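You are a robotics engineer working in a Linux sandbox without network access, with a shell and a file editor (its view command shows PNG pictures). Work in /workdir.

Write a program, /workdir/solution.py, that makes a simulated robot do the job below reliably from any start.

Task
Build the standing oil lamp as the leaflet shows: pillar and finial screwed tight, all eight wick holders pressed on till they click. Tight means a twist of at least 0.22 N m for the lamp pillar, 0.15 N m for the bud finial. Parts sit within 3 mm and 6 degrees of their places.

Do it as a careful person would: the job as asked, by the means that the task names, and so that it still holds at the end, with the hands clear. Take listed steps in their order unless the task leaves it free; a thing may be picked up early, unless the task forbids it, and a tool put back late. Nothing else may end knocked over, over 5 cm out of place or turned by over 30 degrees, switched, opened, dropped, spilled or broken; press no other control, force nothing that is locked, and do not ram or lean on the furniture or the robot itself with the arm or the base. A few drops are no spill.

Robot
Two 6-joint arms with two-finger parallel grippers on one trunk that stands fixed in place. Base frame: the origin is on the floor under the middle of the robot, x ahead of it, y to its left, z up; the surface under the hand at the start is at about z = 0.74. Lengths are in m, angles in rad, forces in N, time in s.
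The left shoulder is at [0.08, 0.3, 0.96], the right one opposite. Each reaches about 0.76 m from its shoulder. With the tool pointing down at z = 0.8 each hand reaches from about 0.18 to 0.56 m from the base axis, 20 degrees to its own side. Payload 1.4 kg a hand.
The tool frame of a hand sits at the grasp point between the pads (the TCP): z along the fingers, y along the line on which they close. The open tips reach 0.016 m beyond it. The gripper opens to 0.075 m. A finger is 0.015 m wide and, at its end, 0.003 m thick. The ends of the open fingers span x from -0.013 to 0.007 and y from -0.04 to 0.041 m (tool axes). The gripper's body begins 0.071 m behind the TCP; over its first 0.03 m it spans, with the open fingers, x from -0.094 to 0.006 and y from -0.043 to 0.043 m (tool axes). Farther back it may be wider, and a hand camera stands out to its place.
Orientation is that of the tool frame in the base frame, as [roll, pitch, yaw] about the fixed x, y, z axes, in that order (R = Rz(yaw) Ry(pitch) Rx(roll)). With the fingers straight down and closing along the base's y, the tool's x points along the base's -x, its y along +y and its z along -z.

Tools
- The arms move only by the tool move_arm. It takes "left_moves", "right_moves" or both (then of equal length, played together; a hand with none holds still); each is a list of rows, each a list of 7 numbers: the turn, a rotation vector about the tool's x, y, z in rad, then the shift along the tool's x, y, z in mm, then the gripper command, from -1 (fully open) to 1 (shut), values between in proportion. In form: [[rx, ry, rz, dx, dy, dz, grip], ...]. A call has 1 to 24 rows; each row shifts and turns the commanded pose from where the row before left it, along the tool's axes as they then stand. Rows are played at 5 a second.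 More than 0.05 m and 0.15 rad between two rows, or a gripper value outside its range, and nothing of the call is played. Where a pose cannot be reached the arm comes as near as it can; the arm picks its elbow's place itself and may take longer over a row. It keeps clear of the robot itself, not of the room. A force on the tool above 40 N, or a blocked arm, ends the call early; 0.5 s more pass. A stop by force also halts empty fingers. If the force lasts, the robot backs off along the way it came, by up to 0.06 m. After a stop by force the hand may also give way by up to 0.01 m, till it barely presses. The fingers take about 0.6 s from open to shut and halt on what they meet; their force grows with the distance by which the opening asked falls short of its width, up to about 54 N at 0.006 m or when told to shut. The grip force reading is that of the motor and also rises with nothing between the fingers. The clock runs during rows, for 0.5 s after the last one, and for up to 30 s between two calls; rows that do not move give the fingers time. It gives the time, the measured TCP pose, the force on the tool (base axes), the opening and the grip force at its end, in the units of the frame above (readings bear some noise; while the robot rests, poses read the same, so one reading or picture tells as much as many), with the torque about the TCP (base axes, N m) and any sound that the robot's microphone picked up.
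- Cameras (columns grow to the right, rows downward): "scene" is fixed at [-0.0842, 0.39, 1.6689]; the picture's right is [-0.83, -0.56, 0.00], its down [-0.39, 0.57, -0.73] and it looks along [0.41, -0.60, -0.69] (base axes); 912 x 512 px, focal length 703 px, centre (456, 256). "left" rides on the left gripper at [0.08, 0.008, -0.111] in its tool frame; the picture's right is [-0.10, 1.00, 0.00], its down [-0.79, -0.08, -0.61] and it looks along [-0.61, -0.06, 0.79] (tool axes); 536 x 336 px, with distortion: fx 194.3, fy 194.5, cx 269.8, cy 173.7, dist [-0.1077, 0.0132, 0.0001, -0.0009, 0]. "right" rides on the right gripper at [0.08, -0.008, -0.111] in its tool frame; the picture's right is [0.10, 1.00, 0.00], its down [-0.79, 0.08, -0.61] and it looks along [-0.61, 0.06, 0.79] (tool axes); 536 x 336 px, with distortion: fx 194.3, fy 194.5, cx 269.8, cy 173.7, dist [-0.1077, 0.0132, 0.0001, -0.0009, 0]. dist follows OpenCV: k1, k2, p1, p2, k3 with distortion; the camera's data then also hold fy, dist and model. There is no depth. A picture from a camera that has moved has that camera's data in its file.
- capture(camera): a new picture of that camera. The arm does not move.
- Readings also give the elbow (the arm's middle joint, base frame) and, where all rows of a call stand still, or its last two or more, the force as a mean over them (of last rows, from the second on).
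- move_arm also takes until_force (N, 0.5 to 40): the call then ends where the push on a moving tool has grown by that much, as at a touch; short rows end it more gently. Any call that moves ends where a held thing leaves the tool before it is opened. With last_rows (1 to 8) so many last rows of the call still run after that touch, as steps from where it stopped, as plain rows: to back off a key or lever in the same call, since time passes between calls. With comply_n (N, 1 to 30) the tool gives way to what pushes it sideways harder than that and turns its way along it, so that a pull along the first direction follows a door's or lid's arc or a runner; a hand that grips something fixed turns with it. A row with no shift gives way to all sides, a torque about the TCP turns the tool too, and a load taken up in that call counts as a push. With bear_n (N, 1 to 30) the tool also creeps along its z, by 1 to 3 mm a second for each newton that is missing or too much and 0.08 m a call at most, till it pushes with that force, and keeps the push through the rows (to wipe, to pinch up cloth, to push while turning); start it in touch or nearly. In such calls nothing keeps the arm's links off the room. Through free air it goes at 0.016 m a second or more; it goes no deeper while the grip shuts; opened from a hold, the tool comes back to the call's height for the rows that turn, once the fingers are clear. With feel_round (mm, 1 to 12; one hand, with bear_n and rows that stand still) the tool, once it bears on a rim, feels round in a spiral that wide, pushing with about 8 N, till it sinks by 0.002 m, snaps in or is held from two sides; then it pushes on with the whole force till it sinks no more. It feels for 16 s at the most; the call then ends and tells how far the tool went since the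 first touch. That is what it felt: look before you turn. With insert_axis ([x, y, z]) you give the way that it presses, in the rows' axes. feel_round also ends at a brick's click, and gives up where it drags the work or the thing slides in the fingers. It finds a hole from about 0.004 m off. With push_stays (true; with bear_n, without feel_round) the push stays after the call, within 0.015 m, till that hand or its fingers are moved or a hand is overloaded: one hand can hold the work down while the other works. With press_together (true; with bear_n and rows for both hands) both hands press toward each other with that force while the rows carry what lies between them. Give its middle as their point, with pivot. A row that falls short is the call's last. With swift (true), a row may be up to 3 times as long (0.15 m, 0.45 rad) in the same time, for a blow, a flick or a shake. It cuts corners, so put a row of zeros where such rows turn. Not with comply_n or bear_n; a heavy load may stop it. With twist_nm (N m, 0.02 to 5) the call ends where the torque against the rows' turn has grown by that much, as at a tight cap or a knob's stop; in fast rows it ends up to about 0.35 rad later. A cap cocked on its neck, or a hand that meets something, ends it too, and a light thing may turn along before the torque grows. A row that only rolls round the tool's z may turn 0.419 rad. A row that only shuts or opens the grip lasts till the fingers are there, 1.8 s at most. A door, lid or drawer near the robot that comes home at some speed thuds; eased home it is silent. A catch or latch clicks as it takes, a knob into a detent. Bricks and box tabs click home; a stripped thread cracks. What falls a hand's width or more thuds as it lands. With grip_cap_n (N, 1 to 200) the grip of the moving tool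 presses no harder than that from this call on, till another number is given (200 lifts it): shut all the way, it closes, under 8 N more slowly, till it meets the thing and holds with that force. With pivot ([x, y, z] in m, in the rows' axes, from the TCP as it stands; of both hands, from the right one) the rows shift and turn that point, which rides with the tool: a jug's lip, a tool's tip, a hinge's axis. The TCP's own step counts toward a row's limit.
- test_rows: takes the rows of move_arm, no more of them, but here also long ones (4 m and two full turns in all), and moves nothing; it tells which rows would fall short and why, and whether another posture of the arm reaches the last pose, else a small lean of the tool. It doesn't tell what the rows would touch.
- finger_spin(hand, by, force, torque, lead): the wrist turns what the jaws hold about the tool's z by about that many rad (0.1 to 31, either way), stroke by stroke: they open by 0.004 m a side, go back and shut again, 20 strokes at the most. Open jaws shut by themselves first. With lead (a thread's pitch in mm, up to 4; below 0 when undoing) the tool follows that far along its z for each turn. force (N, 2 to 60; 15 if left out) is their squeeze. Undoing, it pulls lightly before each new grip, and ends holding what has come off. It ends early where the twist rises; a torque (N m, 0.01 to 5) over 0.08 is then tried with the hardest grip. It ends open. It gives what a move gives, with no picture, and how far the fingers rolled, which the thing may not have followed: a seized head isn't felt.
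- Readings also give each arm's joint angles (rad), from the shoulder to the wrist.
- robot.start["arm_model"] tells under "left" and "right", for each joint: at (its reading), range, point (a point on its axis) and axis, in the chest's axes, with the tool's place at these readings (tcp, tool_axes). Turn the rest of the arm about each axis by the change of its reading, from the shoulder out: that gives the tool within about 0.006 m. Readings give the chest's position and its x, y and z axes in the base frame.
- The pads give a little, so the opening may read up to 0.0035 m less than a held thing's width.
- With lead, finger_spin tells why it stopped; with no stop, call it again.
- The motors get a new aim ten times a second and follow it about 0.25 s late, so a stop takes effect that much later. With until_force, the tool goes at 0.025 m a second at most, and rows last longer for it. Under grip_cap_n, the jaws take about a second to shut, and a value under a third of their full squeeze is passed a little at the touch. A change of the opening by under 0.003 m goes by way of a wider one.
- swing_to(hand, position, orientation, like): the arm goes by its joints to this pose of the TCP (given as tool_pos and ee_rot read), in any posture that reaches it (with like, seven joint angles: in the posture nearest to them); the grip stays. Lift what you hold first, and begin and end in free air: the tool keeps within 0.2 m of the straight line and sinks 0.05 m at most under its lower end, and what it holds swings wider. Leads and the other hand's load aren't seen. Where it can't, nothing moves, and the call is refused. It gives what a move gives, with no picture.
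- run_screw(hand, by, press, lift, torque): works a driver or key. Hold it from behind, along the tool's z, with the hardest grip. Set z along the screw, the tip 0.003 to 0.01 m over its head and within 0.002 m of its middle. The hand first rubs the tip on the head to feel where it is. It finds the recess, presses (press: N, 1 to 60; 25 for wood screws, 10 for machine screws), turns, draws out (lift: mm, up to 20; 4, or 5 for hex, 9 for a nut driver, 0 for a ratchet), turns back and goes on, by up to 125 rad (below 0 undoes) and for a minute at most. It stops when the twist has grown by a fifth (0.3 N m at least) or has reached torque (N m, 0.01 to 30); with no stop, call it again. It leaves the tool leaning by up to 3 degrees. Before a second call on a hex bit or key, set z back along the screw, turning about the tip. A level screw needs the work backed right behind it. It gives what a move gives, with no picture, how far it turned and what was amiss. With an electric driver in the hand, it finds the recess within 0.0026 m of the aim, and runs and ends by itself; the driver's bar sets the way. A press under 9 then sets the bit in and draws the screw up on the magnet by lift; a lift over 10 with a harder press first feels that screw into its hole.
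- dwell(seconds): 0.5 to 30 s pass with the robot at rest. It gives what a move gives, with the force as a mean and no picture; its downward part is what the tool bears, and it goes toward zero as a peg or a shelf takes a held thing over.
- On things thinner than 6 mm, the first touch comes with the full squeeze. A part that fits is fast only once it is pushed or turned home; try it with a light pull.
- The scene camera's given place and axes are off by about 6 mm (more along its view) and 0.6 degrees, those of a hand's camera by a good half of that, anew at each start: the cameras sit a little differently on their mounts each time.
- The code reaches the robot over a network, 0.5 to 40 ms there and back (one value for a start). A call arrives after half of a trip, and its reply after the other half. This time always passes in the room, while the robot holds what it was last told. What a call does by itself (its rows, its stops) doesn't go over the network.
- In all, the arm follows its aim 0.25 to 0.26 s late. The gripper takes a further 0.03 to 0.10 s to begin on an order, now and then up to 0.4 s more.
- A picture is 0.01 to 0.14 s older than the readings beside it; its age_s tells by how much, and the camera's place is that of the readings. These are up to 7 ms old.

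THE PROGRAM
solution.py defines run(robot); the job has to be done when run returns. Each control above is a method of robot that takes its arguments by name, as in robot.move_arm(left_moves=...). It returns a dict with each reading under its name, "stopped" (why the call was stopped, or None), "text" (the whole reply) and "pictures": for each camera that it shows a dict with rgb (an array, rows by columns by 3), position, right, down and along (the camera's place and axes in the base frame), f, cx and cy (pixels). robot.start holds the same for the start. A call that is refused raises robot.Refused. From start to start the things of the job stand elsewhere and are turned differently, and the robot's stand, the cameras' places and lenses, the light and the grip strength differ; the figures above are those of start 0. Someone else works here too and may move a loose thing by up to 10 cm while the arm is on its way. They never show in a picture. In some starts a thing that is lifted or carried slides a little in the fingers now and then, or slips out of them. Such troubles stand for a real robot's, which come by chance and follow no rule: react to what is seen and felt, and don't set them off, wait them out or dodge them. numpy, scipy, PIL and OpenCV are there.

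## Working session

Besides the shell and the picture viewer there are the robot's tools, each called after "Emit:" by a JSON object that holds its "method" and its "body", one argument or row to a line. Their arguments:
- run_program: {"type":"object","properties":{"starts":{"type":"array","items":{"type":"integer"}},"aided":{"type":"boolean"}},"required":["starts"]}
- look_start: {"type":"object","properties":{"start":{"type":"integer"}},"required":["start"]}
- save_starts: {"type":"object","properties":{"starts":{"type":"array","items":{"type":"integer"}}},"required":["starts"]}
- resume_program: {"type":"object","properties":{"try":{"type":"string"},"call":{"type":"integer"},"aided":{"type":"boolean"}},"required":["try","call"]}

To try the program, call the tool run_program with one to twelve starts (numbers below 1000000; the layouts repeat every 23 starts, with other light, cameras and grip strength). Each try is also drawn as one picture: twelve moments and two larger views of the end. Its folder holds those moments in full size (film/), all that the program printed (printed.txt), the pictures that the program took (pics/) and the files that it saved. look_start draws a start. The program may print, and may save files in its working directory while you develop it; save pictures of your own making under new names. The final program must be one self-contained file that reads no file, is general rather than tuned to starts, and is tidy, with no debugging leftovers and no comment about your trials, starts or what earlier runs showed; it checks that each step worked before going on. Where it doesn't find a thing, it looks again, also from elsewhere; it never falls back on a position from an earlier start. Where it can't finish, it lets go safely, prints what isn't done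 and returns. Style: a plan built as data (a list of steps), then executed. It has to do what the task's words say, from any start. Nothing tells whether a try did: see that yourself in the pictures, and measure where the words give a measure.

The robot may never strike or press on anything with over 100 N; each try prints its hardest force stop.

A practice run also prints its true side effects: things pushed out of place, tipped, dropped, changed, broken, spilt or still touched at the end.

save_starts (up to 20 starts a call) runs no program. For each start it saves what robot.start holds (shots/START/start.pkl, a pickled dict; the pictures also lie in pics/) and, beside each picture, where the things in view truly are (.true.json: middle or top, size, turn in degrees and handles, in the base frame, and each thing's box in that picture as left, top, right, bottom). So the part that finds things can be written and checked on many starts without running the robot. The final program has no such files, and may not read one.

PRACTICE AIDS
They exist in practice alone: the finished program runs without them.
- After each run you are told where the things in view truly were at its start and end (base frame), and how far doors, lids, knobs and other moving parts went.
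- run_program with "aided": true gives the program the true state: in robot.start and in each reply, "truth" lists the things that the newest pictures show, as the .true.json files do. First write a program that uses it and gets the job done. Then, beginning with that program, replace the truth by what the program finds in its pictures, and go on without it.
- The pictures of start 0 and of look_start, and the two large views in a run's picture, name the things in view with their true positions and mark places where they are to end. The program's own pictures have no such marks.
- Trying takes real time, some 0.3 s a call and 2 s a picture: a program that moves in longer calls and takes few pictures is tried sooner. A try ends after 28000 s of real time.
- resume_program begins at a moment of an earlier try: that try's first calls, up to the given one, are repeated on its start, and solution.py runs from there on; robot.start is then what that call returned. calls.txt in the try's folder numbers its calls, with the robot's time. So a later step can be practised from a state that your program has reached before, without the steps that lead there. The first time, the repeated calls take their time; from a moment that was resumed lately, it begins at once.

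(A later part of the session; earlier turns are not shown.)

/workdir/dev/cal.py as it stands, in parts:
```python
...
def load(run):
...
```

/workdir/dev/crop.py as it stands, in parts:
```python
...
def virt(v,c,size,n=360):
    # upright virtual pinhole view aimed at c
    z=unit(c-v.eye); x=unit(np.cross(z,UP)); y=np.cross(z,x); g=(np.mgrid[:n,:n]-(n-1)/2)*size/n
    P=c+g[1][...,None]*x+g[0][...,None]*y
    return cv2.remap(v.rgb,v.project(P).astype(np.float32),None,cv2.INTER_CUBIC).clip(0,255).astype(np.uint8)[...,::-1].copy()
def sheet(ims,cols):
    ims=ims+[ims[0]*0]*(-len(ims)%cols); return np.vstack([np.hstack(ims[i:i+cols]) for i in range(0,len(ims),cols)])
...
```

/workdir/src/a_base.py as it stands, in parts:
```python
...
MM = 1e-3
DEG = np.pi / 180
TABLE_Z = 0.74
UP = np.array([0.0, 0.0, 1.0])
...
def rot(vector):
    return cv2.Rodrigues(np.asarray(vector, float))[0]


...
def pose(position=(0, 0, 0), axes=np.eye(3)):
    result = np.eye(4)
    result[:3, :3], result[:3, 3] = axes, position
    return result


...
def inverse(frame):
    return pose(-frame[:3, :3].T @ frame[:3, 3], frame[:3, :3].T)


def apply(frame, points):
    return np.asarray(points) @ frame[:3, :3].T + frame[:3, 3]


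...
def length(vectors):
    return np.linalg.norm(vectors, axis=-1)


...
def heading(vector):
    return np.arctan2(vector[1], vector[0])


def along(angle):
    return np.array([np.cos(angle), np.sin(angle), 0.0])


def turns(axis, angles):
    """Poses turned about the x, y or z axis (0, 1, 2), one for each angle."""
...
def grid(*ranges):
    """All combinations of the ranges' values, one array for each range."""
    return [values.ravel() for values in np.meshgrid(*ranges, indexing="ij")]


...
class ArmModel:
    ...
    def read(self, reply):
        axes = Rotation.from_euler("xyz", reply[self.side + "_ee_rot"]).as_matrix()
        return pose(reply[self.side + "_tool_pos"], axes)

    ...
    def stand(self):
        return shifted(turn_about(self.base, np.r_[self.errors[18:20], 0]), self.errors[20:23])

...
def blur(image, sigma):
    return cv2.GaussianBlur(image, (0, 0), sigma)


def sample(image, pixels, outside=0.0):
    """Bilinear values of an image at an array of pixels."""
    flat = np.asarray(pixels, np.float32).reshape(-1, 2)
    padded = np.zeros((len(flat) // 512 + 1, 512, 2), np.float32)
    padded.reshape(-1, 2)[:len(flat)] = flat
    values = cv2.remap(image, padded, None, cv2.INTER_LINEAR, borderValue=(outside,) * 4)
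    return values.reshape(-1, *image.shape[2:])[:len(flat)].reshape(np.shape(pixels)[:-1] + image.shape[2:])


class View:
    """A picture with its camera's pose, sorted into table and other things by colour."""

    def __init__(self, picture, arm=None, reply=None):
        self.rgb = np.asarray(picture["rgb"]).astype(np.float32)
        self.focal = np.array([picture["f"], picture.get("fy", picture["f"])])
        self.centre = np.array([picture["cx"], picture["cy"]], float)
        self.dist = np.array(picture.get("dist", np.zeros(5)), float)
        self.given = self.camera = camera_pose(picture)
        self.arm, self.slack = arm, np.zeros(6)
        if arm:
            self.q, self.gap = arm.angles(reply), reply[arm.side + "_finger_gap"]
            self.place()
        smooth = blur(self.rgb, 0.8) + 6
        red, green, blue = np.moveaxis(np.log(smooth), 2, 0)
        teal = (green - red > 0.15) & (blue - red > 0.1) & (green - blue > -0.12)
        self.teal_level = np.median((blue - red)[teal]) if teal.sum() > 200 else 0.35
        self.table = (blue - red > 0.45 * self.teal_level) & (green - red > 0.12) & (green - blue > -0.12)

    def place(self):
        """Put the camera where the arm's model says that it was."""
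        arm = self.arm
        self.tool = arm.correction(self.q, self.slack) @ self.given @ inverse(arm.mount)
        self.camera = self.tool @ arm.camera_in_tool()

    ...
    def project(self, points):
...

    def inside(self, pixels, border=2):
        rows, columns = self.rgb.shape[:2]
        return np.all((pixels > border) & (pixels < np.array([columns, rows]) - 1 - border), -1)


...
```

Emit:
{"method": "run_program", "body": {
  "starts": [1,2,4,20],
  "aided": true
}}

```text
start 1: the program ran to its end; ended at 70 s after 47 calls; force stops 0; side effects: none; picture: runs/014_start1/film.png
truly, at the start (base frame, m): oil lamp foot middle [0.574, -0.04, 0.797], turned -39.0 degrees; drip plate middle [0.71, -0.125, 0.752], turned 50.0 degrees; pot-shaped knop middle [0.354, -0.059, 0.755], turned -49.0 degrees; ribbed ring middle [0.433, -0.206, 0.749], turned -14.0 degrees; five-beaked oil dish middle [0.463, 0.097, 0.752], turned -37.0 degrees; lamp baluster middle [0.283, -0.003, 0.756], turned 0.0 degrees; three-beaked oil dish middle [0.773, -0.299, 0.751], turned -25.0 degrees; lamp pillar middle [0.681, -0.37, 0.804], turned -48.0 degrees; bud finial middle [0.61, -0.337, 0.764], turned -63.0 degrees; wick holder middle [0.359, 0.033, 0.755], turned 37.0 degrees; wick holder middle [0.66, -0.256, 0.755], turned -120.0 degrees; wick holder middle [0.578, -0.229, 0.755], turned -87.0 degrees; wick holder middle [0.443, -0.1, 0.767], turned 79.0 degrees; wick holder middle [0.552, -0.201, 0.767], turned -130.0 degrees; wick holder middle [0.376, -0.12, 0.755], turned 126.0 degrees; wick holder middle [0.31, 0.128, 0.755], turned 78.0 degrees
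truly, at the end (base frame, m): oil lamp foot middle [0.574, -0.04, 0.797], turned -39.0 degrees; drip plate middle [0.71, -0.125, 0.752], turned 50.0 degrees; pot-shaped knop middle [0.354, -0.059, 0.755], turned -49.0 degrees; ribbed ring middle [0.433, -0.206, 0.749], turned -14.0 degrees; five-beaked oil dish middle [0.463, 0.097, 0.752], turned -37.0 degrees; lamp baluster middle [0.283, -0.003, 0.756], turned 0.0 degrees; three-beaked oil dish middle [0.773, -0.299, 0.751], turned -25.0 degrees; lamp pillar middle [0.681, -0.37, 0.804], turned -48.0 degrees; bud finial middle [0.61, -0.337, 0.764], turned -63.0 degrees; wick holder middle [0.359, 0.033, 0.755], turned 37.0 degrees; wick holder middle [0.66, -0.256, 0.755], turned -120.0 degrees; wick holder middle [0.578, -0.229, 0.755], turned -87.0 degrees; wick holder middle [0.443, -0.1, 0.767], turned 79.0 degrees; wick holder middle [0.552, -0.201, 0.767], turned -130.0 degrees; wick holder middle [0.376, -0.12, 0.755], turned 126.0 degrees; wick holder middle [0.31, 0.128, 0.755], turned 78.0 degrees

start 2: the program ran to its end; ended at 70 s after 47 calls; force stops 0; side effects: none; picture: runs/014_start2/film.png
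truly, at the start (base frame, m): oil lamp foot middle [0.437, -0.334, 0.797], turned 81.0 degrees; drip plate middle [0.468, -0.545, 0.752], turned 90.0 degrees; pot-shaped knop middle [0.308, -0.221, 0.755], turned -90.0 degrees; ribbed ring middle [0.452, -0.011, 0.749], turned 76.0 degrees; five-beaked oil dish middle [0.431, -0.152, 0.752], turned -78.0 degrees; lamp baluster middle [0.275, -0.057, 0.756], turned 156.0 degrees; three-beaked oil dish middle [0.423, -0.72, 0.751], turned 73.0 degrees; lamp pillar middle [0.272, -0.534, 0.804], turned -5.0 degrees; bud finial middle [0.298, -0.713, 0.764], turned 40.0 degrees; wick holder middle [0.227, -0.152, 0.755], turned 77.0 degrees; wick holder middle [0.216, -0.39, 0.755], turned 96.0 degrees; wick holder middle [0.328, -0.463, 0.747], turned 178.0 degrees; wick holder middle [0.257, -0.182, 0.755], turned -151.0 degrees; wick holder middle [0.295, -0.157, 0.755], turned 63.0 degrees; wick holder middle [0.382, -0.535, 0.755], turned -140.0 degrees; wick holder middle [0.23, -0.378, 0.747], turned 75.0 degrees
truly, at the end (base frame, m): oil lamp foot middle [0.437, -0.334, 0.797], turned 81.0 degrees; drip plate middle [0.468, -0.545, 0.752], turned 90.0 degrees; pot-shaped knop middle [0.308, -0.221, 0.755], turned -90.0 degrees; ribbed ring middle [0.452, -0.011, 0.749], turned 76.0 degrees; five-beaked oil dish middle [0.431, -0.152, 0.752], turned -78.0 degrees; lamp baluster middle [0.275, -0.057, 0.756], turned 156.0 degrees; three-beaked oil dish middle [0.423, -0.72, 0.751], turned 73.0 degrees; lamp pillar middle [0.272, -0.534, 0.804], turned -5.0 degrees; bud finial middle [0.298, -0.713, 0.764], turned 40.0 degrees; wick holder middle [0.227, -0.152, 0.755], turned 77.0 degrees; wick holder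 middle [0.216, -0.39, 0.755], turned 96.0 degrees; wick holder middle [0.328, -0.463, 0.747], turned 178.0 degrees; wick holder middle [0.257, -0.182, 0.755], turned -151.0 degrees; wick holder middle [0.295, -0.157, 0.755], turned 63.0 degrees; wick holder middle [0.382, -0.535, 0.755], turned -140.0 degrees; wick holder middle [0.23, -0.378, 0.747], turned 75.0 degrees

start 4: the program ran to its end; ended at 70 s after 47 calls; force stops 0; side effects: none; picture: runs/014_start4/film.png
truly, at the start (base frame, m): oil lamp foot middle [0.49, -0.312, 0.797], turned -125.0 degrees; drip plate middle [0.502, -0.507, 0.752], turned -91.0 degrees; pot-shaped knop middle [0.288, -0.2, 0.755], turned -179.0 degrees; ribbed ring middle [0.34, -0.043, 0.749], turned 95.0 degrees; five-beaked oil dish middle [0.473, -0.115, 0.752], turned 167.0 degrees; lamp baluster middle [0.341, -0.138, 0.756], turned 176.0 degrees; three-beaked oil dish middle [0.51, -0.68, 0.751], turned -13.0 degrees; lamp pillar middle [0.417, -0.441, 0.804], turned -2.0 degrees; bud finial middle [0.413, -0.533, 0.764], turned -166.0 degrees; wick holder middle [0.267, -0.313, 0.755], turned -47.0 degrees; wick holder middle [0.306, -0.456, 0.755], turned -161.0 degrees; wick holder middle [0.291, -0.414, 0.755], turned -19.0 degrees; wick holder middle [0.261, -0.357, 0.755], turned -124.0 degrees; wick holder middle [0.303, -0.489, 0.755], turned -144.0 degrees; wick holder middle [0.304, -0.633, 0.755], turned -107.0 degrees; wick holder middle [0.316, -0.602, 0.755], turned 72.0 degrees
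truly, at the end (base frame, m): oil lamp foot middle [0.49, -0.312, 0.797], turned -125.0 degrees; drip plate middle [0.502, -0.507, 0.752], turned -91.0 degrees; pot-shaped knop middle [0.288, -0.2, 0.755], turned -179.0 degrees; five-beaked oil dish middle [0.473, -0.115, 0.752], turned 167.0 degrees; lamp baluster middle [0.341, -0.138, 0.756], turned 176.0 degrees; three-beaked oil dish middle [0.51, -0.68, 0.751], turned -13.0 degrees; lamp pillar middle [0.417, -0.441, 0.804], turned -2.0 degrees; bud finial middle [0.413, -0.533, 0.764], turned -166.0 degrees; wick holder middle [0.267, -0.313, 0.755], turned -47.0 degrees; wick holder middle [0.306, -0.456, 0.755], turned -161.0 degrees; wick holder middle [0.291, -0.414, 0.755], turned -19.0 degrees; wick holder middle [0.261, -0.357, 0.755], turned -124.0 degrees; wick holder middle [0.303, -0.489, 0.755], turned -144.0 degrees; wick holder middle [0.304, -0.633, 0.755], turned -107.0 degrees; wick holder middle [0.316, -0.602, 0.755], turned 72.0 degrees; wick holder middle [0.376, -0.294, 0.767], turned 157.0 degrees

start 20: the program ran to its end; ended at 70 s after 47 calls; force stops 0; side effects: none; picture: runs/014_start20/film.png
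truly, at the start (base frame, m): oil lamp foot middle [0.515, 0.009, 0.797], turned 49.0 degrees; drip plate middle [0.635, -0.087, 0.752], turned -61.0 degrees; pot-shaped knop middle [0.274, 0.093, 0.755], turned -163.0 degrees; ribbed ring middle [0.466, 0.233, 0.749], turned 84.0 degrees; five-beaked oil dish middle [0.407, 0.128, 0.752], turned -45.0 degrees; lamp baluster middle [0.266, 0.2, 0.756], turned -48.0 degrees; three-beaked oil dish middle [0.68, -0.267, 0.751], turned 146.0 degrees; lamp pillar middle [0.593, -0.319, 0.804], turned 41.0 degrees; bud finial middle [0.75, -0.137, 0.764], turned -100.0 degrees; wick holder middle [0.429, -0.054, 0.767], turned 128.0 degrees; wick holder middle [0.35, 0.005, 0.755], turned 98.0 degrees; wick holder middle [0.593, -0.189, 0.755], turned 58.0 degrees; wick holder middle [0.305, -0.085, 0.755], turned 116.0 degrees; wick holder middle [0.556, -0.217, 0.755], turned -107.0 degrees; wick holder middle [0.419, -0.18, 0.755], turned -62.0 degrees; wick holder middle [0.503, -0.246, 0.755], turned 116.0 degrees
truly, at the end (base frame, m): oil lamp foot middle [0.515, 0.009, 0.797], turned 49.0 degrees; drip plate middle [0.635, -0.087, 0.752], turned -61.0 degrees; pot-shaped knop middle [0.274, 0.093, 0.755], turned -163.0 degrees; ribbed ring middle [0.466, 0.233, 0.749], turned 84.0 degrees; five-beaked oil dish middle [0.407, 0.128, 0.752], turned -45.0 degrees; lamp baluster middle [0.266, 0.2, 0.756], turned -48.0 degrees; three-beaked oil dish middle [0.68, -0.267, 0.751], turned 146.0 degrees; lamp pillar middle [0.593, -0.319, 0.804], turned 41.0 degrees; bud finial middle [0.75, -0.137, 0.764], turned -100.0 degrees; wick holder middle [0.429, -0.054, 0.767], turned 128.0 degrees; wick holder middle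 [0.35, 0.005, 0.755], turned 98.0 degrees; wick holder middle [0.593, -0.189, 0.755], turned 58.0 degrees; wick holder middle [0.305, -0.085, 0.755], turned 116.0 degrees; wick holder middle [0.556, -0.217, 0.755], turned -107.0 degrees; wick holder middle [0.419, -0.18, 0.755], turned -62.0 degrees; wick holder middle [0.503, -0.246, 0.755], turned 116.0 degrees
```

```bash
cd /workdir/dev; export OMP_NUM_THREADS=1; (python cal.py 014_start1 014_start2 & python cal.py 014_start4 014_start20; wait) | cut -c1-330; cat > t9.py <<'E'
from cal import *
from crop import virt,sheet
ims=[]
for run,c in (('014_start1',(.552,-.201,.767)),('014_start2',(.225,-.385,.75)),('013_start5',(.368,-.392,.767)),('013_start13',(.75,-.25,.75))):
    st,M,V,scene,T=load(run); c=np.array(c); vs=sorted([v for v in V if v.inside(v.project(c),10)],key=lambda v:length(v.eye-c))[:6]
    ims+=[virt(v,c,.14,250) for v in vs]+[np.zeros((250,250,3),np.uint8)]*(6-len(vs))
cv2.imwrite('/workdir/view/a.png',sheet(ims,6))
E
cd /workdir; PYTHONPATH=dev python dev/t9.py
```

```text
014_start1 4046 34s [('right', array([ 2.13,  0.29,  0.04, -1.49,  0.19, -2.28]), array([ 0.1 , -0.96]), array([-2.56,  0.29, -2.19])), ('left', array([-1.62,  0.29,  0.51,  4.13, -0.07, -0.02]), array([ 0.14, -0.98]), array([ 2.56, -0.29, -4.18]))]
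014_start4 4504 39s [('right', array([-1.91,  0.31,  0.23,  2.16, -0.36,  1.02]), array([ 0.12, -1.06]), array([ 2.62, -3.03, -2.69])), ('left', array([ 1.92,  0.34, -0.1 , -4.3 , -0.49,  1.92]), array([ 0.06, -0.91]), array([-2.62,  3.03, -0.  ]))]
014_start20 3262 28s [('right', array([ 1.27,  0.02, -0.03, -2.75, -0.21, -0.13]), array([-0.08, -0.62]), array([-1.74, -0.76, -1.07])), ('left', array([-1.32,  0.53,  0.13,  0.57, -1.31, -1.27]), array([ 0.06, -1.15]), array([ 1.74,  0.76, -3.31]))]
014_start2 5231 39s [('right', array([-1.29,  0.  ,  0.28,  2.67,  0.04,  2.21]), array([ 0.09, -0.7 ]), array([ 2.02,  0.36, -2.79])), ('left', array([ 1.7 , -0.01,  0.73, -2.74,  0.61, -2.2 ]), array([-0.07, -0.77]), array([-2.02, -0.36,  0.64]))]Traceback (most recent call last):
  File "/workdir/dev/t9.py", line 1, in <module>
    from cal import *
  File "/workdir/dev/cal.py", line 2, in <module>
    from d_hand import *
  File "/workdir/src/d_hand.py", line 1, in <module>
    from c_room import *
  File "/workdir/src/c_room.py", line 1, in <module>
    from b_shapes import *
  File "/workdir/src/b_shapes.py", line 1, in <module>
    from a_base import *
  File "/workdir/src/a_base.py", line 1, in <module>
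    import cv2
ModuleNotFoundError: No module named 'cv2'
```

View /workdir/view/a.png

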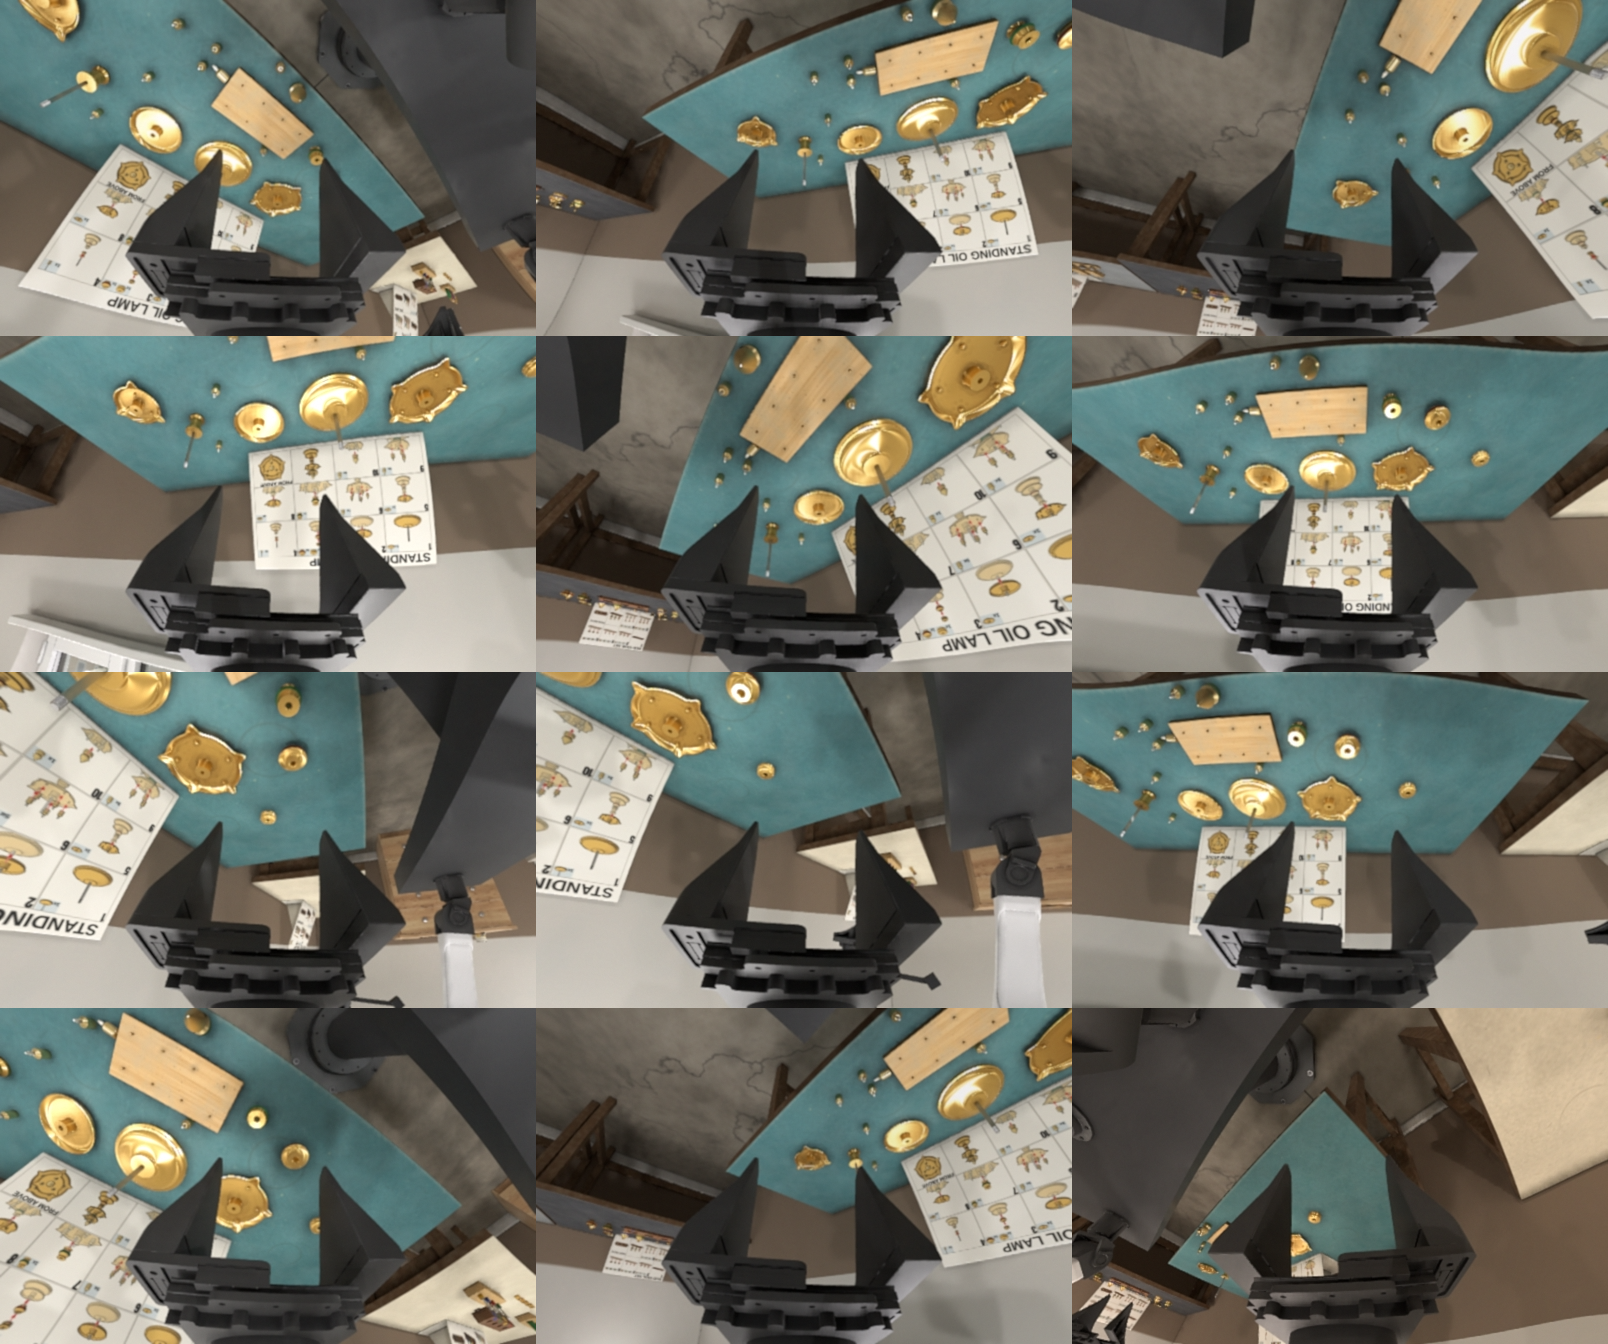

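```bash
cd /workdir; OMP_NUM_THREADS=1 python dev/t9.py && echo ok
```

```text
ok
```

View /workdir/view/a.png

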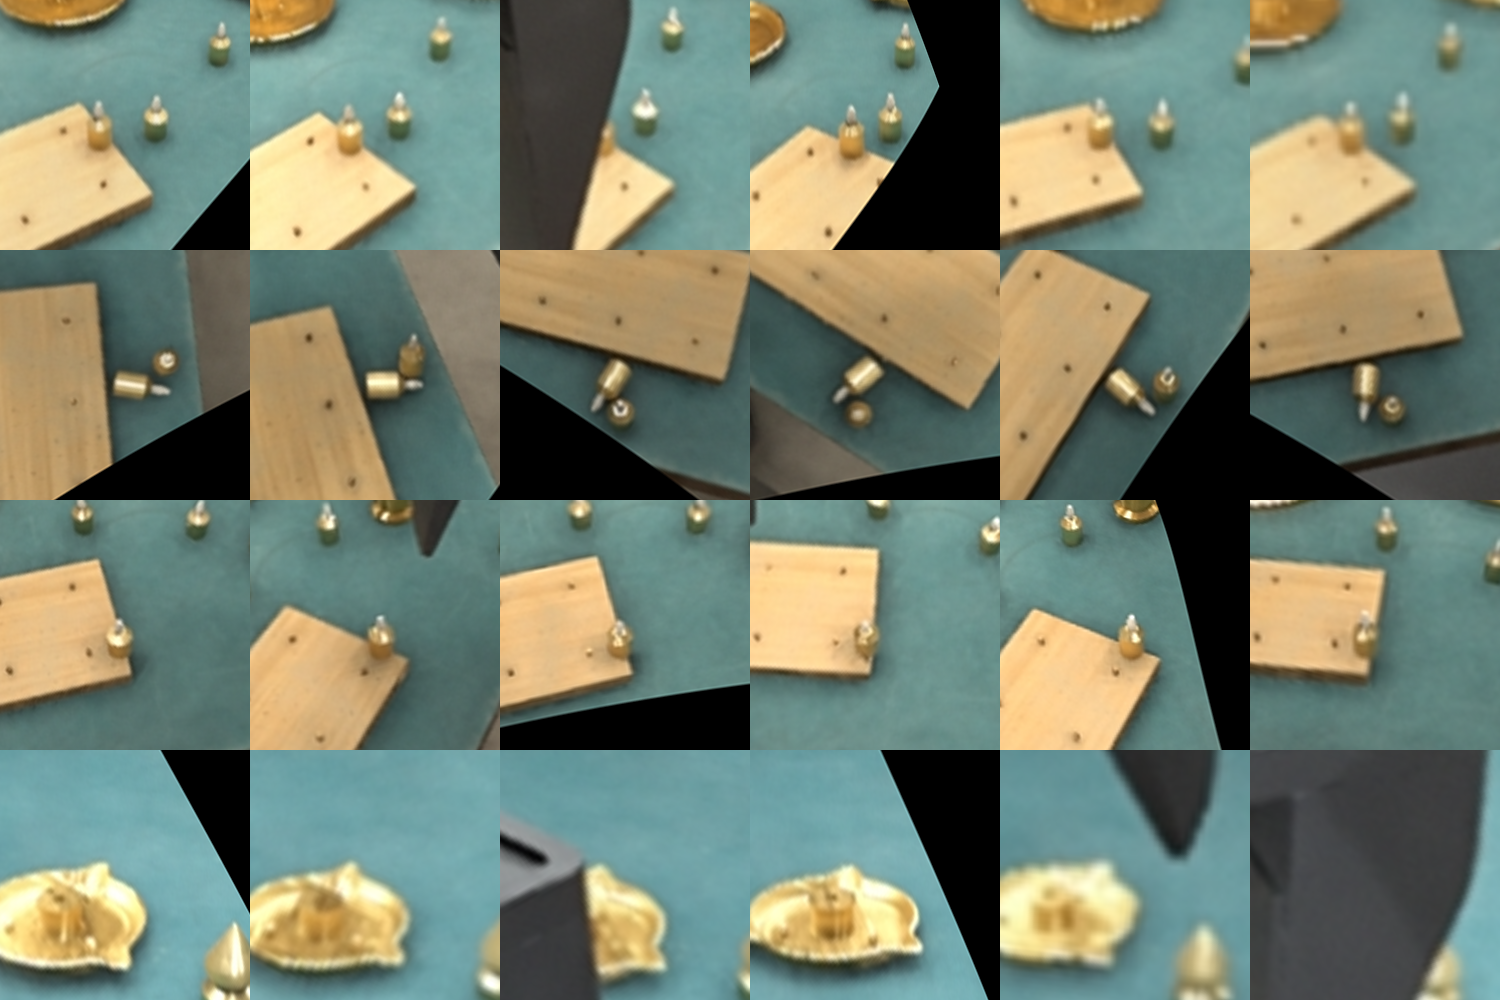

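```bash
cd /workdir; cat > dev/t10.py <<'E'
from cal import *
RUNS=['014_start1','014_start2','014_start4','013_start5','013_start7','013_start9','013_start10','013_start13','013_start15','014_start20']
P=np.moveaxis(np.mgrid[.95:.1:-.003,.75:-.95:-.003],0,-1); P=np.dstack([P,np.full(P.shape[:2],TABLE_Z)])
ims=[]
for run in RUNS:
    st,M,V,scene,T=load(run); S=np.zeros(P.shape[:2]+(4,))
    for v in V:
        r,g,b=np.moveaxis(np.log(blur(v.rgb,.8)+6),2,0); level=np.median((r+g+b)[v.table])/3 if v.table.sum()>100 else 4.6
        neutral=(abs(r-b)<.22)&(abs(g-b)<.17)&~v.table; pale=neutral&(g>level+.3); warm=(g-b>.22)&~v.table; dark=neutral&~pale
        u=v.project(P); w=v.inside(u)/length(P-v.eye)**2
        S+=sample(np.dstack([v.table,warm,pale,dark]).astype(np.float32),u)*w[...,None]
    im=S[...,[2,0,1]]/(S[...,:3].sum(-1,keepdims=True)+1); ims.append(np.uint8(im*255))
    v=V[0]; f=v.rgb[285:300,200:330].reshape(-1,3); print(run,np.median(f,0),np.median(v.rgb[v.table],0),[np.median(v.rgb[285:300,200:330].reshape(-1,3),0) for v in V[11:12]])
from crop import sheet
cv2.imwrite('/workdir/view/a.png',sheet(ims[:9],3))
E
OMP_NUM_THREADS=1 python dev/t10.py
```

```text
014_start1 [58. 56. 52.] [111. 151. 146.] [array([37., 37., 36.], dtype=float32)]
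014_start2 [36. 34. 32.] [ 86. 120. 116.] [array([37., 36., 35.], dtype=float32)]
014_start4 [58. 60. 60.] [111. 161. 162.] [array([54., 56., 57.], dtype=float32)]
013_start5 [44. 42. 39.] [103. 142. 136.] [array([50., 50., 50.], dtype=float32)]
013_start7 [70. 69. 68.] [ 91. 125. 124.] [array([44., 45., 44.], dtype=float32)]
013_start9 [45. 47. 48.] [111. 157. 159.] [array([52., 52., 51.], dtype=float32)]
013_start10 [43. 43. 40.] [ 96. 139. 135.] [array([68., 67., 66.], dtype=float32)]
013_start13 [74. 76. 78.] [121. 173. 176.] [array([36. , 36.5, 36. ], dtype=float32)]
013_start15 [52.  51.  49.5] [ 89. 127. 127.] [array([54., 50., 46.], dtype=float32)]
014_start20 [71.  70.  70.5] [101. 143. 143.] [array([56., 54., 52.], dtype=float32)]
```

View /workdir/view/a.png

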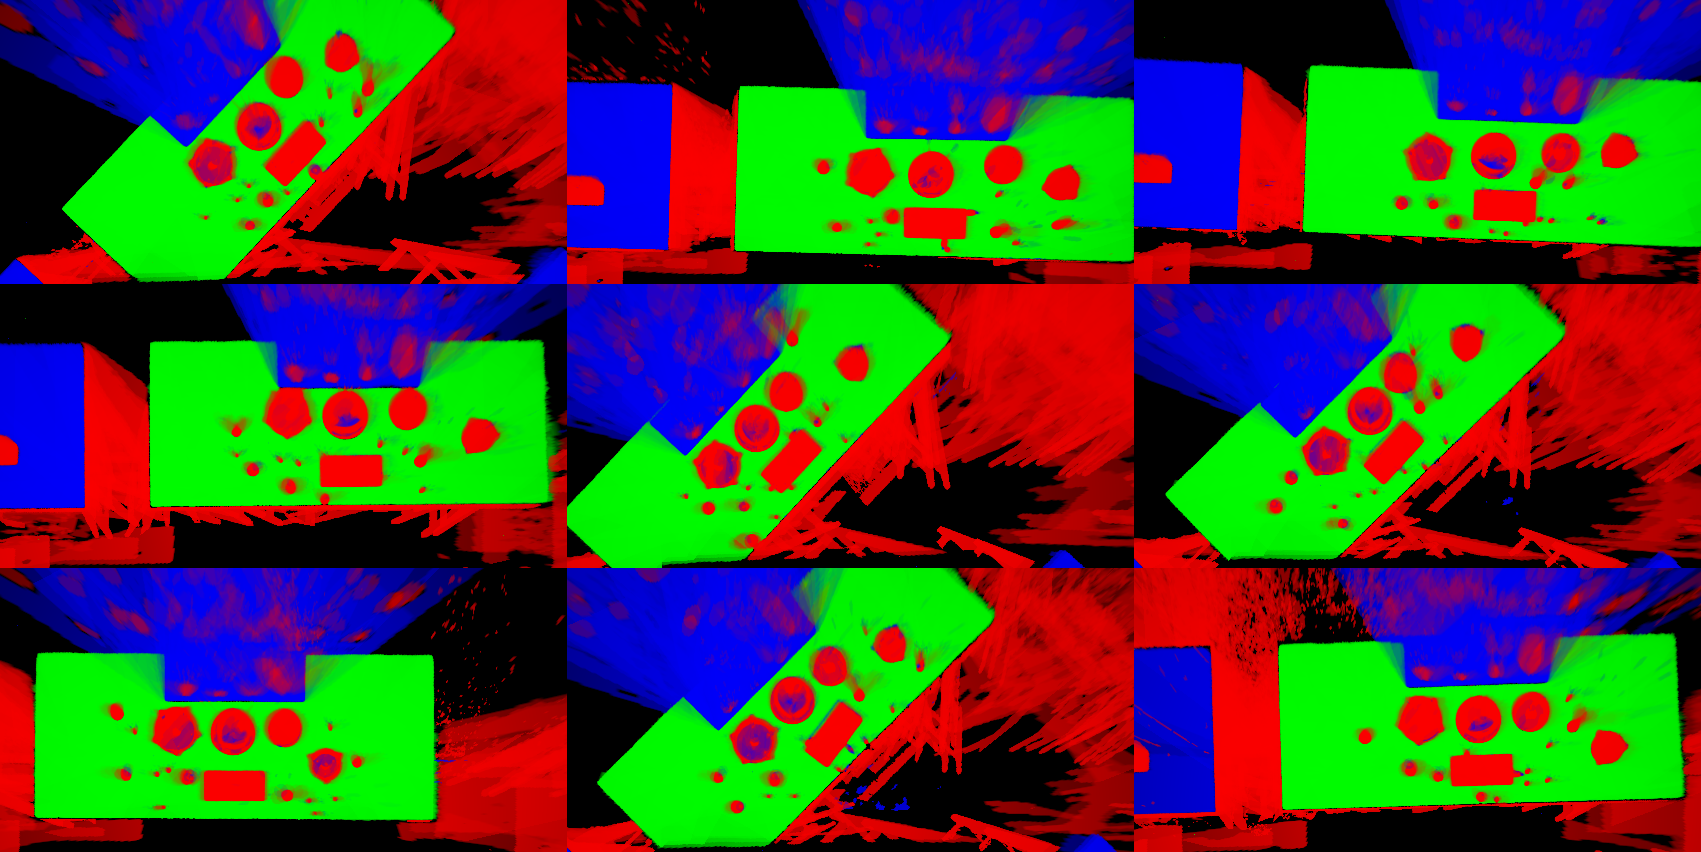

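```bash
cd /workdir; python - <<'E'
import re
s=open('src/a_base.py').read()
old=s[s.index("        smooth = blur(self.rgb, 0.8) + 6"):s.index("    def place(self):")]
new='''        red, green, blue = np.moveaxis(np.log(blur(self.rgb, 0.8) + 6), 2, 0)
        teal = (green - red > 0.15) & (blue - red > 0.1) & (green - blue > -0.12)
        hue, light = np.median([(blue - red)[teal], green[teal]], 1) if teal.sum() > 200 else (0.35, 4.9)
        self.table = (blue - red > 0.45 * hue) & (green - red > 0.12) & (green - blue > -0.12)
        self.warm = (green - blue > 0.2) & ~self.table
        self.pale = (green > light + 0.2) & ~self.warm & ~self.table

'''
s=s.replace(old,new).replace('"""A picture with its camera\'s pose, sorted into table and other things by colour."""','"""A picture with its camera\'s pose. Its pixels are sorted into table, warm (brass, wood) and pale (paper)."""')
s=s.replace('''    def inside(self, pixels, border=2):''','''    def region(self, corners):
        """The pixels within a flat polygon in space."""
        rim = np.linspace(corners, np.roll(corners, -1, 0), 60, axis=1).reshape(-1, 3)
        local = apply(inverse(self.camera), rim)
        local[:, 2] = np.maximum(local[:, 2], length(local[:, :2]) / 2.4)
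        mask = np.zeros(self.table.shape, np.uint8)
        return cv2.fillPoly(mask, [np.int32(self.project(apply(self.camera, local)) * 16)], 1, shift=4) > 0

    def inside(self, pixels, border=2):''')
s=s.replace('''def sample(image,''','''def grown(mask, pixels):
    """A mask widened by so many pixels, or narrowed if that is negative."""
    disc = cv2.getStructuringElement(cv2.MORPH_ELLIPSE, (2 * abs(pixels) + 1,) * 2)
    return (cv2.dilate if pixels > 0 else cv2.erode)(np.uint8(mask), disc) > 0


def sample(image,''')
open('src/a_base.py','w').write(s)
E
cat > src/e_bench.py <<'E'
from d_hand import *


# ---------------------------------------------------------------- the table, the leaflet and the board

class Plan:
    """Maps of the work area as seen from straight above."""

    CELL, ORIGIN, SHAPE = 2 * MM, np.array([0.05, -1.05]), (470, 950)

    @classmethod
    def points(cls, cells, height=0.0):
        xy = cls.ORIGIN + np.asarray(cells) * cls.CELL
        return np.concatenate([xy, np.full(xy.shape[:-1] + (1,), TABLE_Z + height)], -1)

    @classmethod
    def everywhere(cls):
        return cls.points(np.moveaxis(np.indices(cls.SHAPE), 0, -1))

    @classmethod
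    def votes(cls, views, masks, height):
        """For each kind of mask, how many views show it at each place of this height. Near views count more."""
        coarse, total = cls.points(np.moveaxis(np.mgrid[2:cls.SHAPE[0]:5, 2:cls.SHAPE[1]:5], 0, -1), height), 0
        for view, kinds in zip(views, masks):
            pixels, weight = (cv2.resize(np.float32(values), cls.SHAPE[::-1])
                              for values in (view.project(coarse), (0.3 / length(coarse - view.eye)) ** 2))
            total = total + cv2.remap(np.float32(np.dstack(kinds)), pixels, None, cv2.INTER_LINEAR) * weight[..., None]
        return np.moveaxis(total, 2, 0)

    @classmethod
    def lay(cls, score, size):
        """The pose of the rectangle of this size that covers the highest score. Its x points away from the robot."""
        side = max(cls.SHAPE)

        def best(angle):
            axes = turns(2, angle)[:2, :2]
            start = np.array(cls.SHAPE) / 2 - axes @ (side / 2, side / 2)
            turned = cv2.warpAffine(score, np.c_[axes[::-1, ::-1], start[::-1]], (side, side),
                                    flags=cv2.INTER_LINEAR | cv2.WARP_INVERSE_MAP)
            means = cv2.blur(turned, tuple(np.int32(np.array(size[::-1]) / cls.CELL) // 2 * 2 + 1))
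            return means.max(), angle, cls.points(start + axes @ np.unravel_index(means.argmax(), means.shape))

        angle = max(map(best, np.arange(-90, 90, 4) * DEG))[1]
        _, angle, middle = max(map(best, angle + np.arange(-3, 3.1, 0.5) * DEG))
        return pose(middle, rot(UP * (angle + np.pi * (along(angle) @ middle < 0))))


def rectangle(size, height=0.0):
    return np.c_[np.array([(-1, -1), (1, -1), (1, 1), (-1, 1)]) * size / 2, np.full(4, height)]


def inset(frame, size, points):
    """How far points lie within a rectangle."""
    return (np.array(size) / 2 - abs(apply(inverse(frame), points)[..., :2])).min(-1)


def sheet(origin, first, second, cell):
    a, b = grid(*(np.linspace(0, 1, int(length(side) / cell) + 2) for side in (first, second)))
    return np.array(origin) + np.outer(a, first) + np.outer(b, second)


class Bench:
    """What stays where it is: the table with the wall behind it, the leaflet on its stand, and the board."""

    BOARD, BOARD_HEIGHT = (0.09, 0.184), 0.012
    STAND, LEAFLET = (0.2, 0.42), np.array([0.08, 0.0, 0.287])

    def __init__(self, views):
        masks = [(view.table, view.warm, view.pale) for view in views]
        table, warm, pale = Plan.votes(views, masks, 0.0)
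        total = table + warm + pale + 0.1
        labels = ndimage.label(grown(table / total > 0.6, -3))[0]
        top = grown(labels == np.bincount(labels[labels > 0]).argmax(), 3)
        middle, self.size, angle = cv2.minAreaRect(np.float32(Plan.points(np.argwhere(top))[:, :2]))
        self.table = pose((*middle, TABLE_Z), rot(UP * angle * DEG))
        within = inset(self.table, self.size, Plan.everywhere()) > 0
        self.stand = Plan.lay(np.float32((pale - table) / total * within), self.STAND)
        table, warm, pale = Plan.votes(views, masks, self.BOARD_HEIGHT)
        self.board = Plan.lay(np.float32((warm - 3 * table) / (warm + 3 * table + pale + 0.1) * within), self.BOARD)
        (depth, width), (short, long) = self.STAND, self.BOARD
        corner, across = np.array([-depth / 2, -width / 2, 0]), np.array([0, width, 0])
        self.leaflet = apply(self.stand, corner + [0 * across, across, across + self.LEAFLET, self.LEAFLET])
        back = apply(inverse(self.stand) @ self.table, rectangle(self.size))[:, 0].max()
        self.points = np.vstack([
            apply(self.stand, sheet(corner, across, self.LEAFLET, 0.012)),
            apply(self.stand, sheet(corner, across, (back + depth / 2, 0, 0), 0.03)),
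            apply(self.stand, sheet((back + 0.01, -0.8, 0), (0, 1.6, 0), (0, 0, 0.6), 0.03)),
            apply(self.board, sheet((-short / 2, -long / 2, self.BOARD_HEIGHT), (short, 0, 0), (0, long, 0), 0.005))])

    def floor(self, point):
        """The point of the table or the board under a point."""
        return np.r_[point[:2], TABLE_Z + self.BOARD_HEIGHT * (inset(self.board, self.BOARD, point) > 0)]

    def open_top(self, points):
        """How far points lie from the table's edges and from the leaflet's stand."""
        return np.minimum(inset(self.table, self.size, points), -inset(self.stand, self.STAND, points))

    def evidence(self, view):
        """For each pixel: 1 where a part is, -1 where none is, 0 where the picture does not tell."""
        result = np.float32(view.warm | grown(view.pale, 1) & ~view.table)
        result[grown(~view.region(apply(self.table, rectangle(self.size))) | view.region(self.leaflet), 2)] = 0
        result[view.table] = -1
        top, bottom = (view.region(apply(self.board, rectangle(self.BOARD, z))) for z in (self.BOARD_HEIGHT, 0))
        result[grown(top | bottom, 2) & ~view.table] = 0
        wood = grown(top, -2) & (view.warm | view.pale)
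        if wood.sum() > 100:
            weight, shades = np.float32(wood), np.log(blur(view.rgb, 0.6) + 6)
            for _ in range(3):
                usual = blur(shades * weight[..., None], 10) / (blur(weight, 10)[..., None] + 1e-6)
                odd = abs(shades - usual).max(-1) > 0.16
                weight = np.float32(wood & ~odd) + 0.01 * wood
            result[wood] = np.where(odd, 1, -1)[wood]
        return result
E
cat > dev/t11.py <<'E'
from cal import *
from e_bench import *
from crop import sheet as sh
RUNS=['014_start1','014_start2','014_start4','013_start5','013_start7','013_start9','013_start10','013_start13','013_start15','014_start20']
ims=[]
for run in RUNS:
    st,M,V,scene,T=load(run); t=time.time(); B=Bench(V); print(run,'%.1fs'%(time.time()-t),np.array(B.size),heading(B.table[:,0])/DEG,heading(B.stand[:,0])/DEG,heading(B.board[:,0])/DEG,apply(inverse(B.stand),B.board[:3,3])*1e3,apply(inverse(B.stand)@B.table,rectangle(B.size))[:,0]*1e3)
    pickle.dump(B,open(f'/workdir/runs/{run}/bench.pkl','wb'))
    if run in RUNS[:4]:
      for v in (V[3],V[6]) if run!=RUNS[0] else (V[6],V[7]):
        im=np.uint8(v.rgb[...,::-1]).copy(); e=B.evidence(v)
        for P in (B.leaflet,apply(B.board,rectangle(B.BOARD,.012)),apply(B.table,rectangle(B.size))):
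            cv2.drawContours(im,cv2.findContours(np.uint8(v.region(P)),0,1)[0],-1,(0,0,255),1)
        ims+=[im,np.dstack([np.uint8(e*127+127)]*3)]
cv2.imwrite('/workdir/view/a.png',cv2.resize(sh(ims,4),None,fx=.85,fy=.85,interpolation=cv2.INTER_AREA))
E
OMP_NUM_THREADS=1 python dev/t11.py
```

```text
014_start1 0.8s [0.5  1.21] 46.59114456176758 47.0 46.5 [-357.98    4.45    0.  ] [-458.45   41.12   49.74 -449.82]
014_start2 0.8s [1.2 0.5] 88.47090148925781 -1.0 -2.0 [-354.47    2.09    0.  ] [  39.88   50.96 -445.7  -456.78]
014_start4 0.8s [1.21 0.5 ] 87.70938110351562 -2.0 -3.0 [-358.65    3.11    0.  ] [  40.74   46.88 -454.31 -460.45]
013_start5 0.8s [0.5 1.2] 0.5473936200141907 0.0 0.0 [-356.   -8.    0.] [-445.76   49.91   38.4  -457.26]
013_start7 0.8s [0.5  1.21] 46.21889114379882 47.0 47.0 [-346.   10.    0.] [-454.26   42.3    58.76 -437.8 ]
013_start9 0.8s [0.5  1.21] 44.26860809326172 45.5 46.5 [-343.88   37.95    0.  ] [-462.47   38.19   64.21 -436.44]
013_start10 0.7s [1.2 0.5] 89.63114166259766 0.0 0.0 [-356.    0.    0.] [  38.91   46.66 -449.89 -457.65]
013_start13 0.8s [0.5  1.21] 45.0 45.5 51.99999999999999 [-358.15  -19.26    0.  ] [-456.81   43.8    54.36 -446.26]
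013_start15 0.8s [0.5 1.2] 1.6022646427154539 2.0 2.0 [-360.   -6.    0.] [-461.86   36.12   44.48 -453.5 ]
014_start20 0.9s [0.5  1.21] 46.02669906616211 48.0 44.5 [-354.65   91.01    0.  ] [-468.09   30.35   71.93 -426.51]
```

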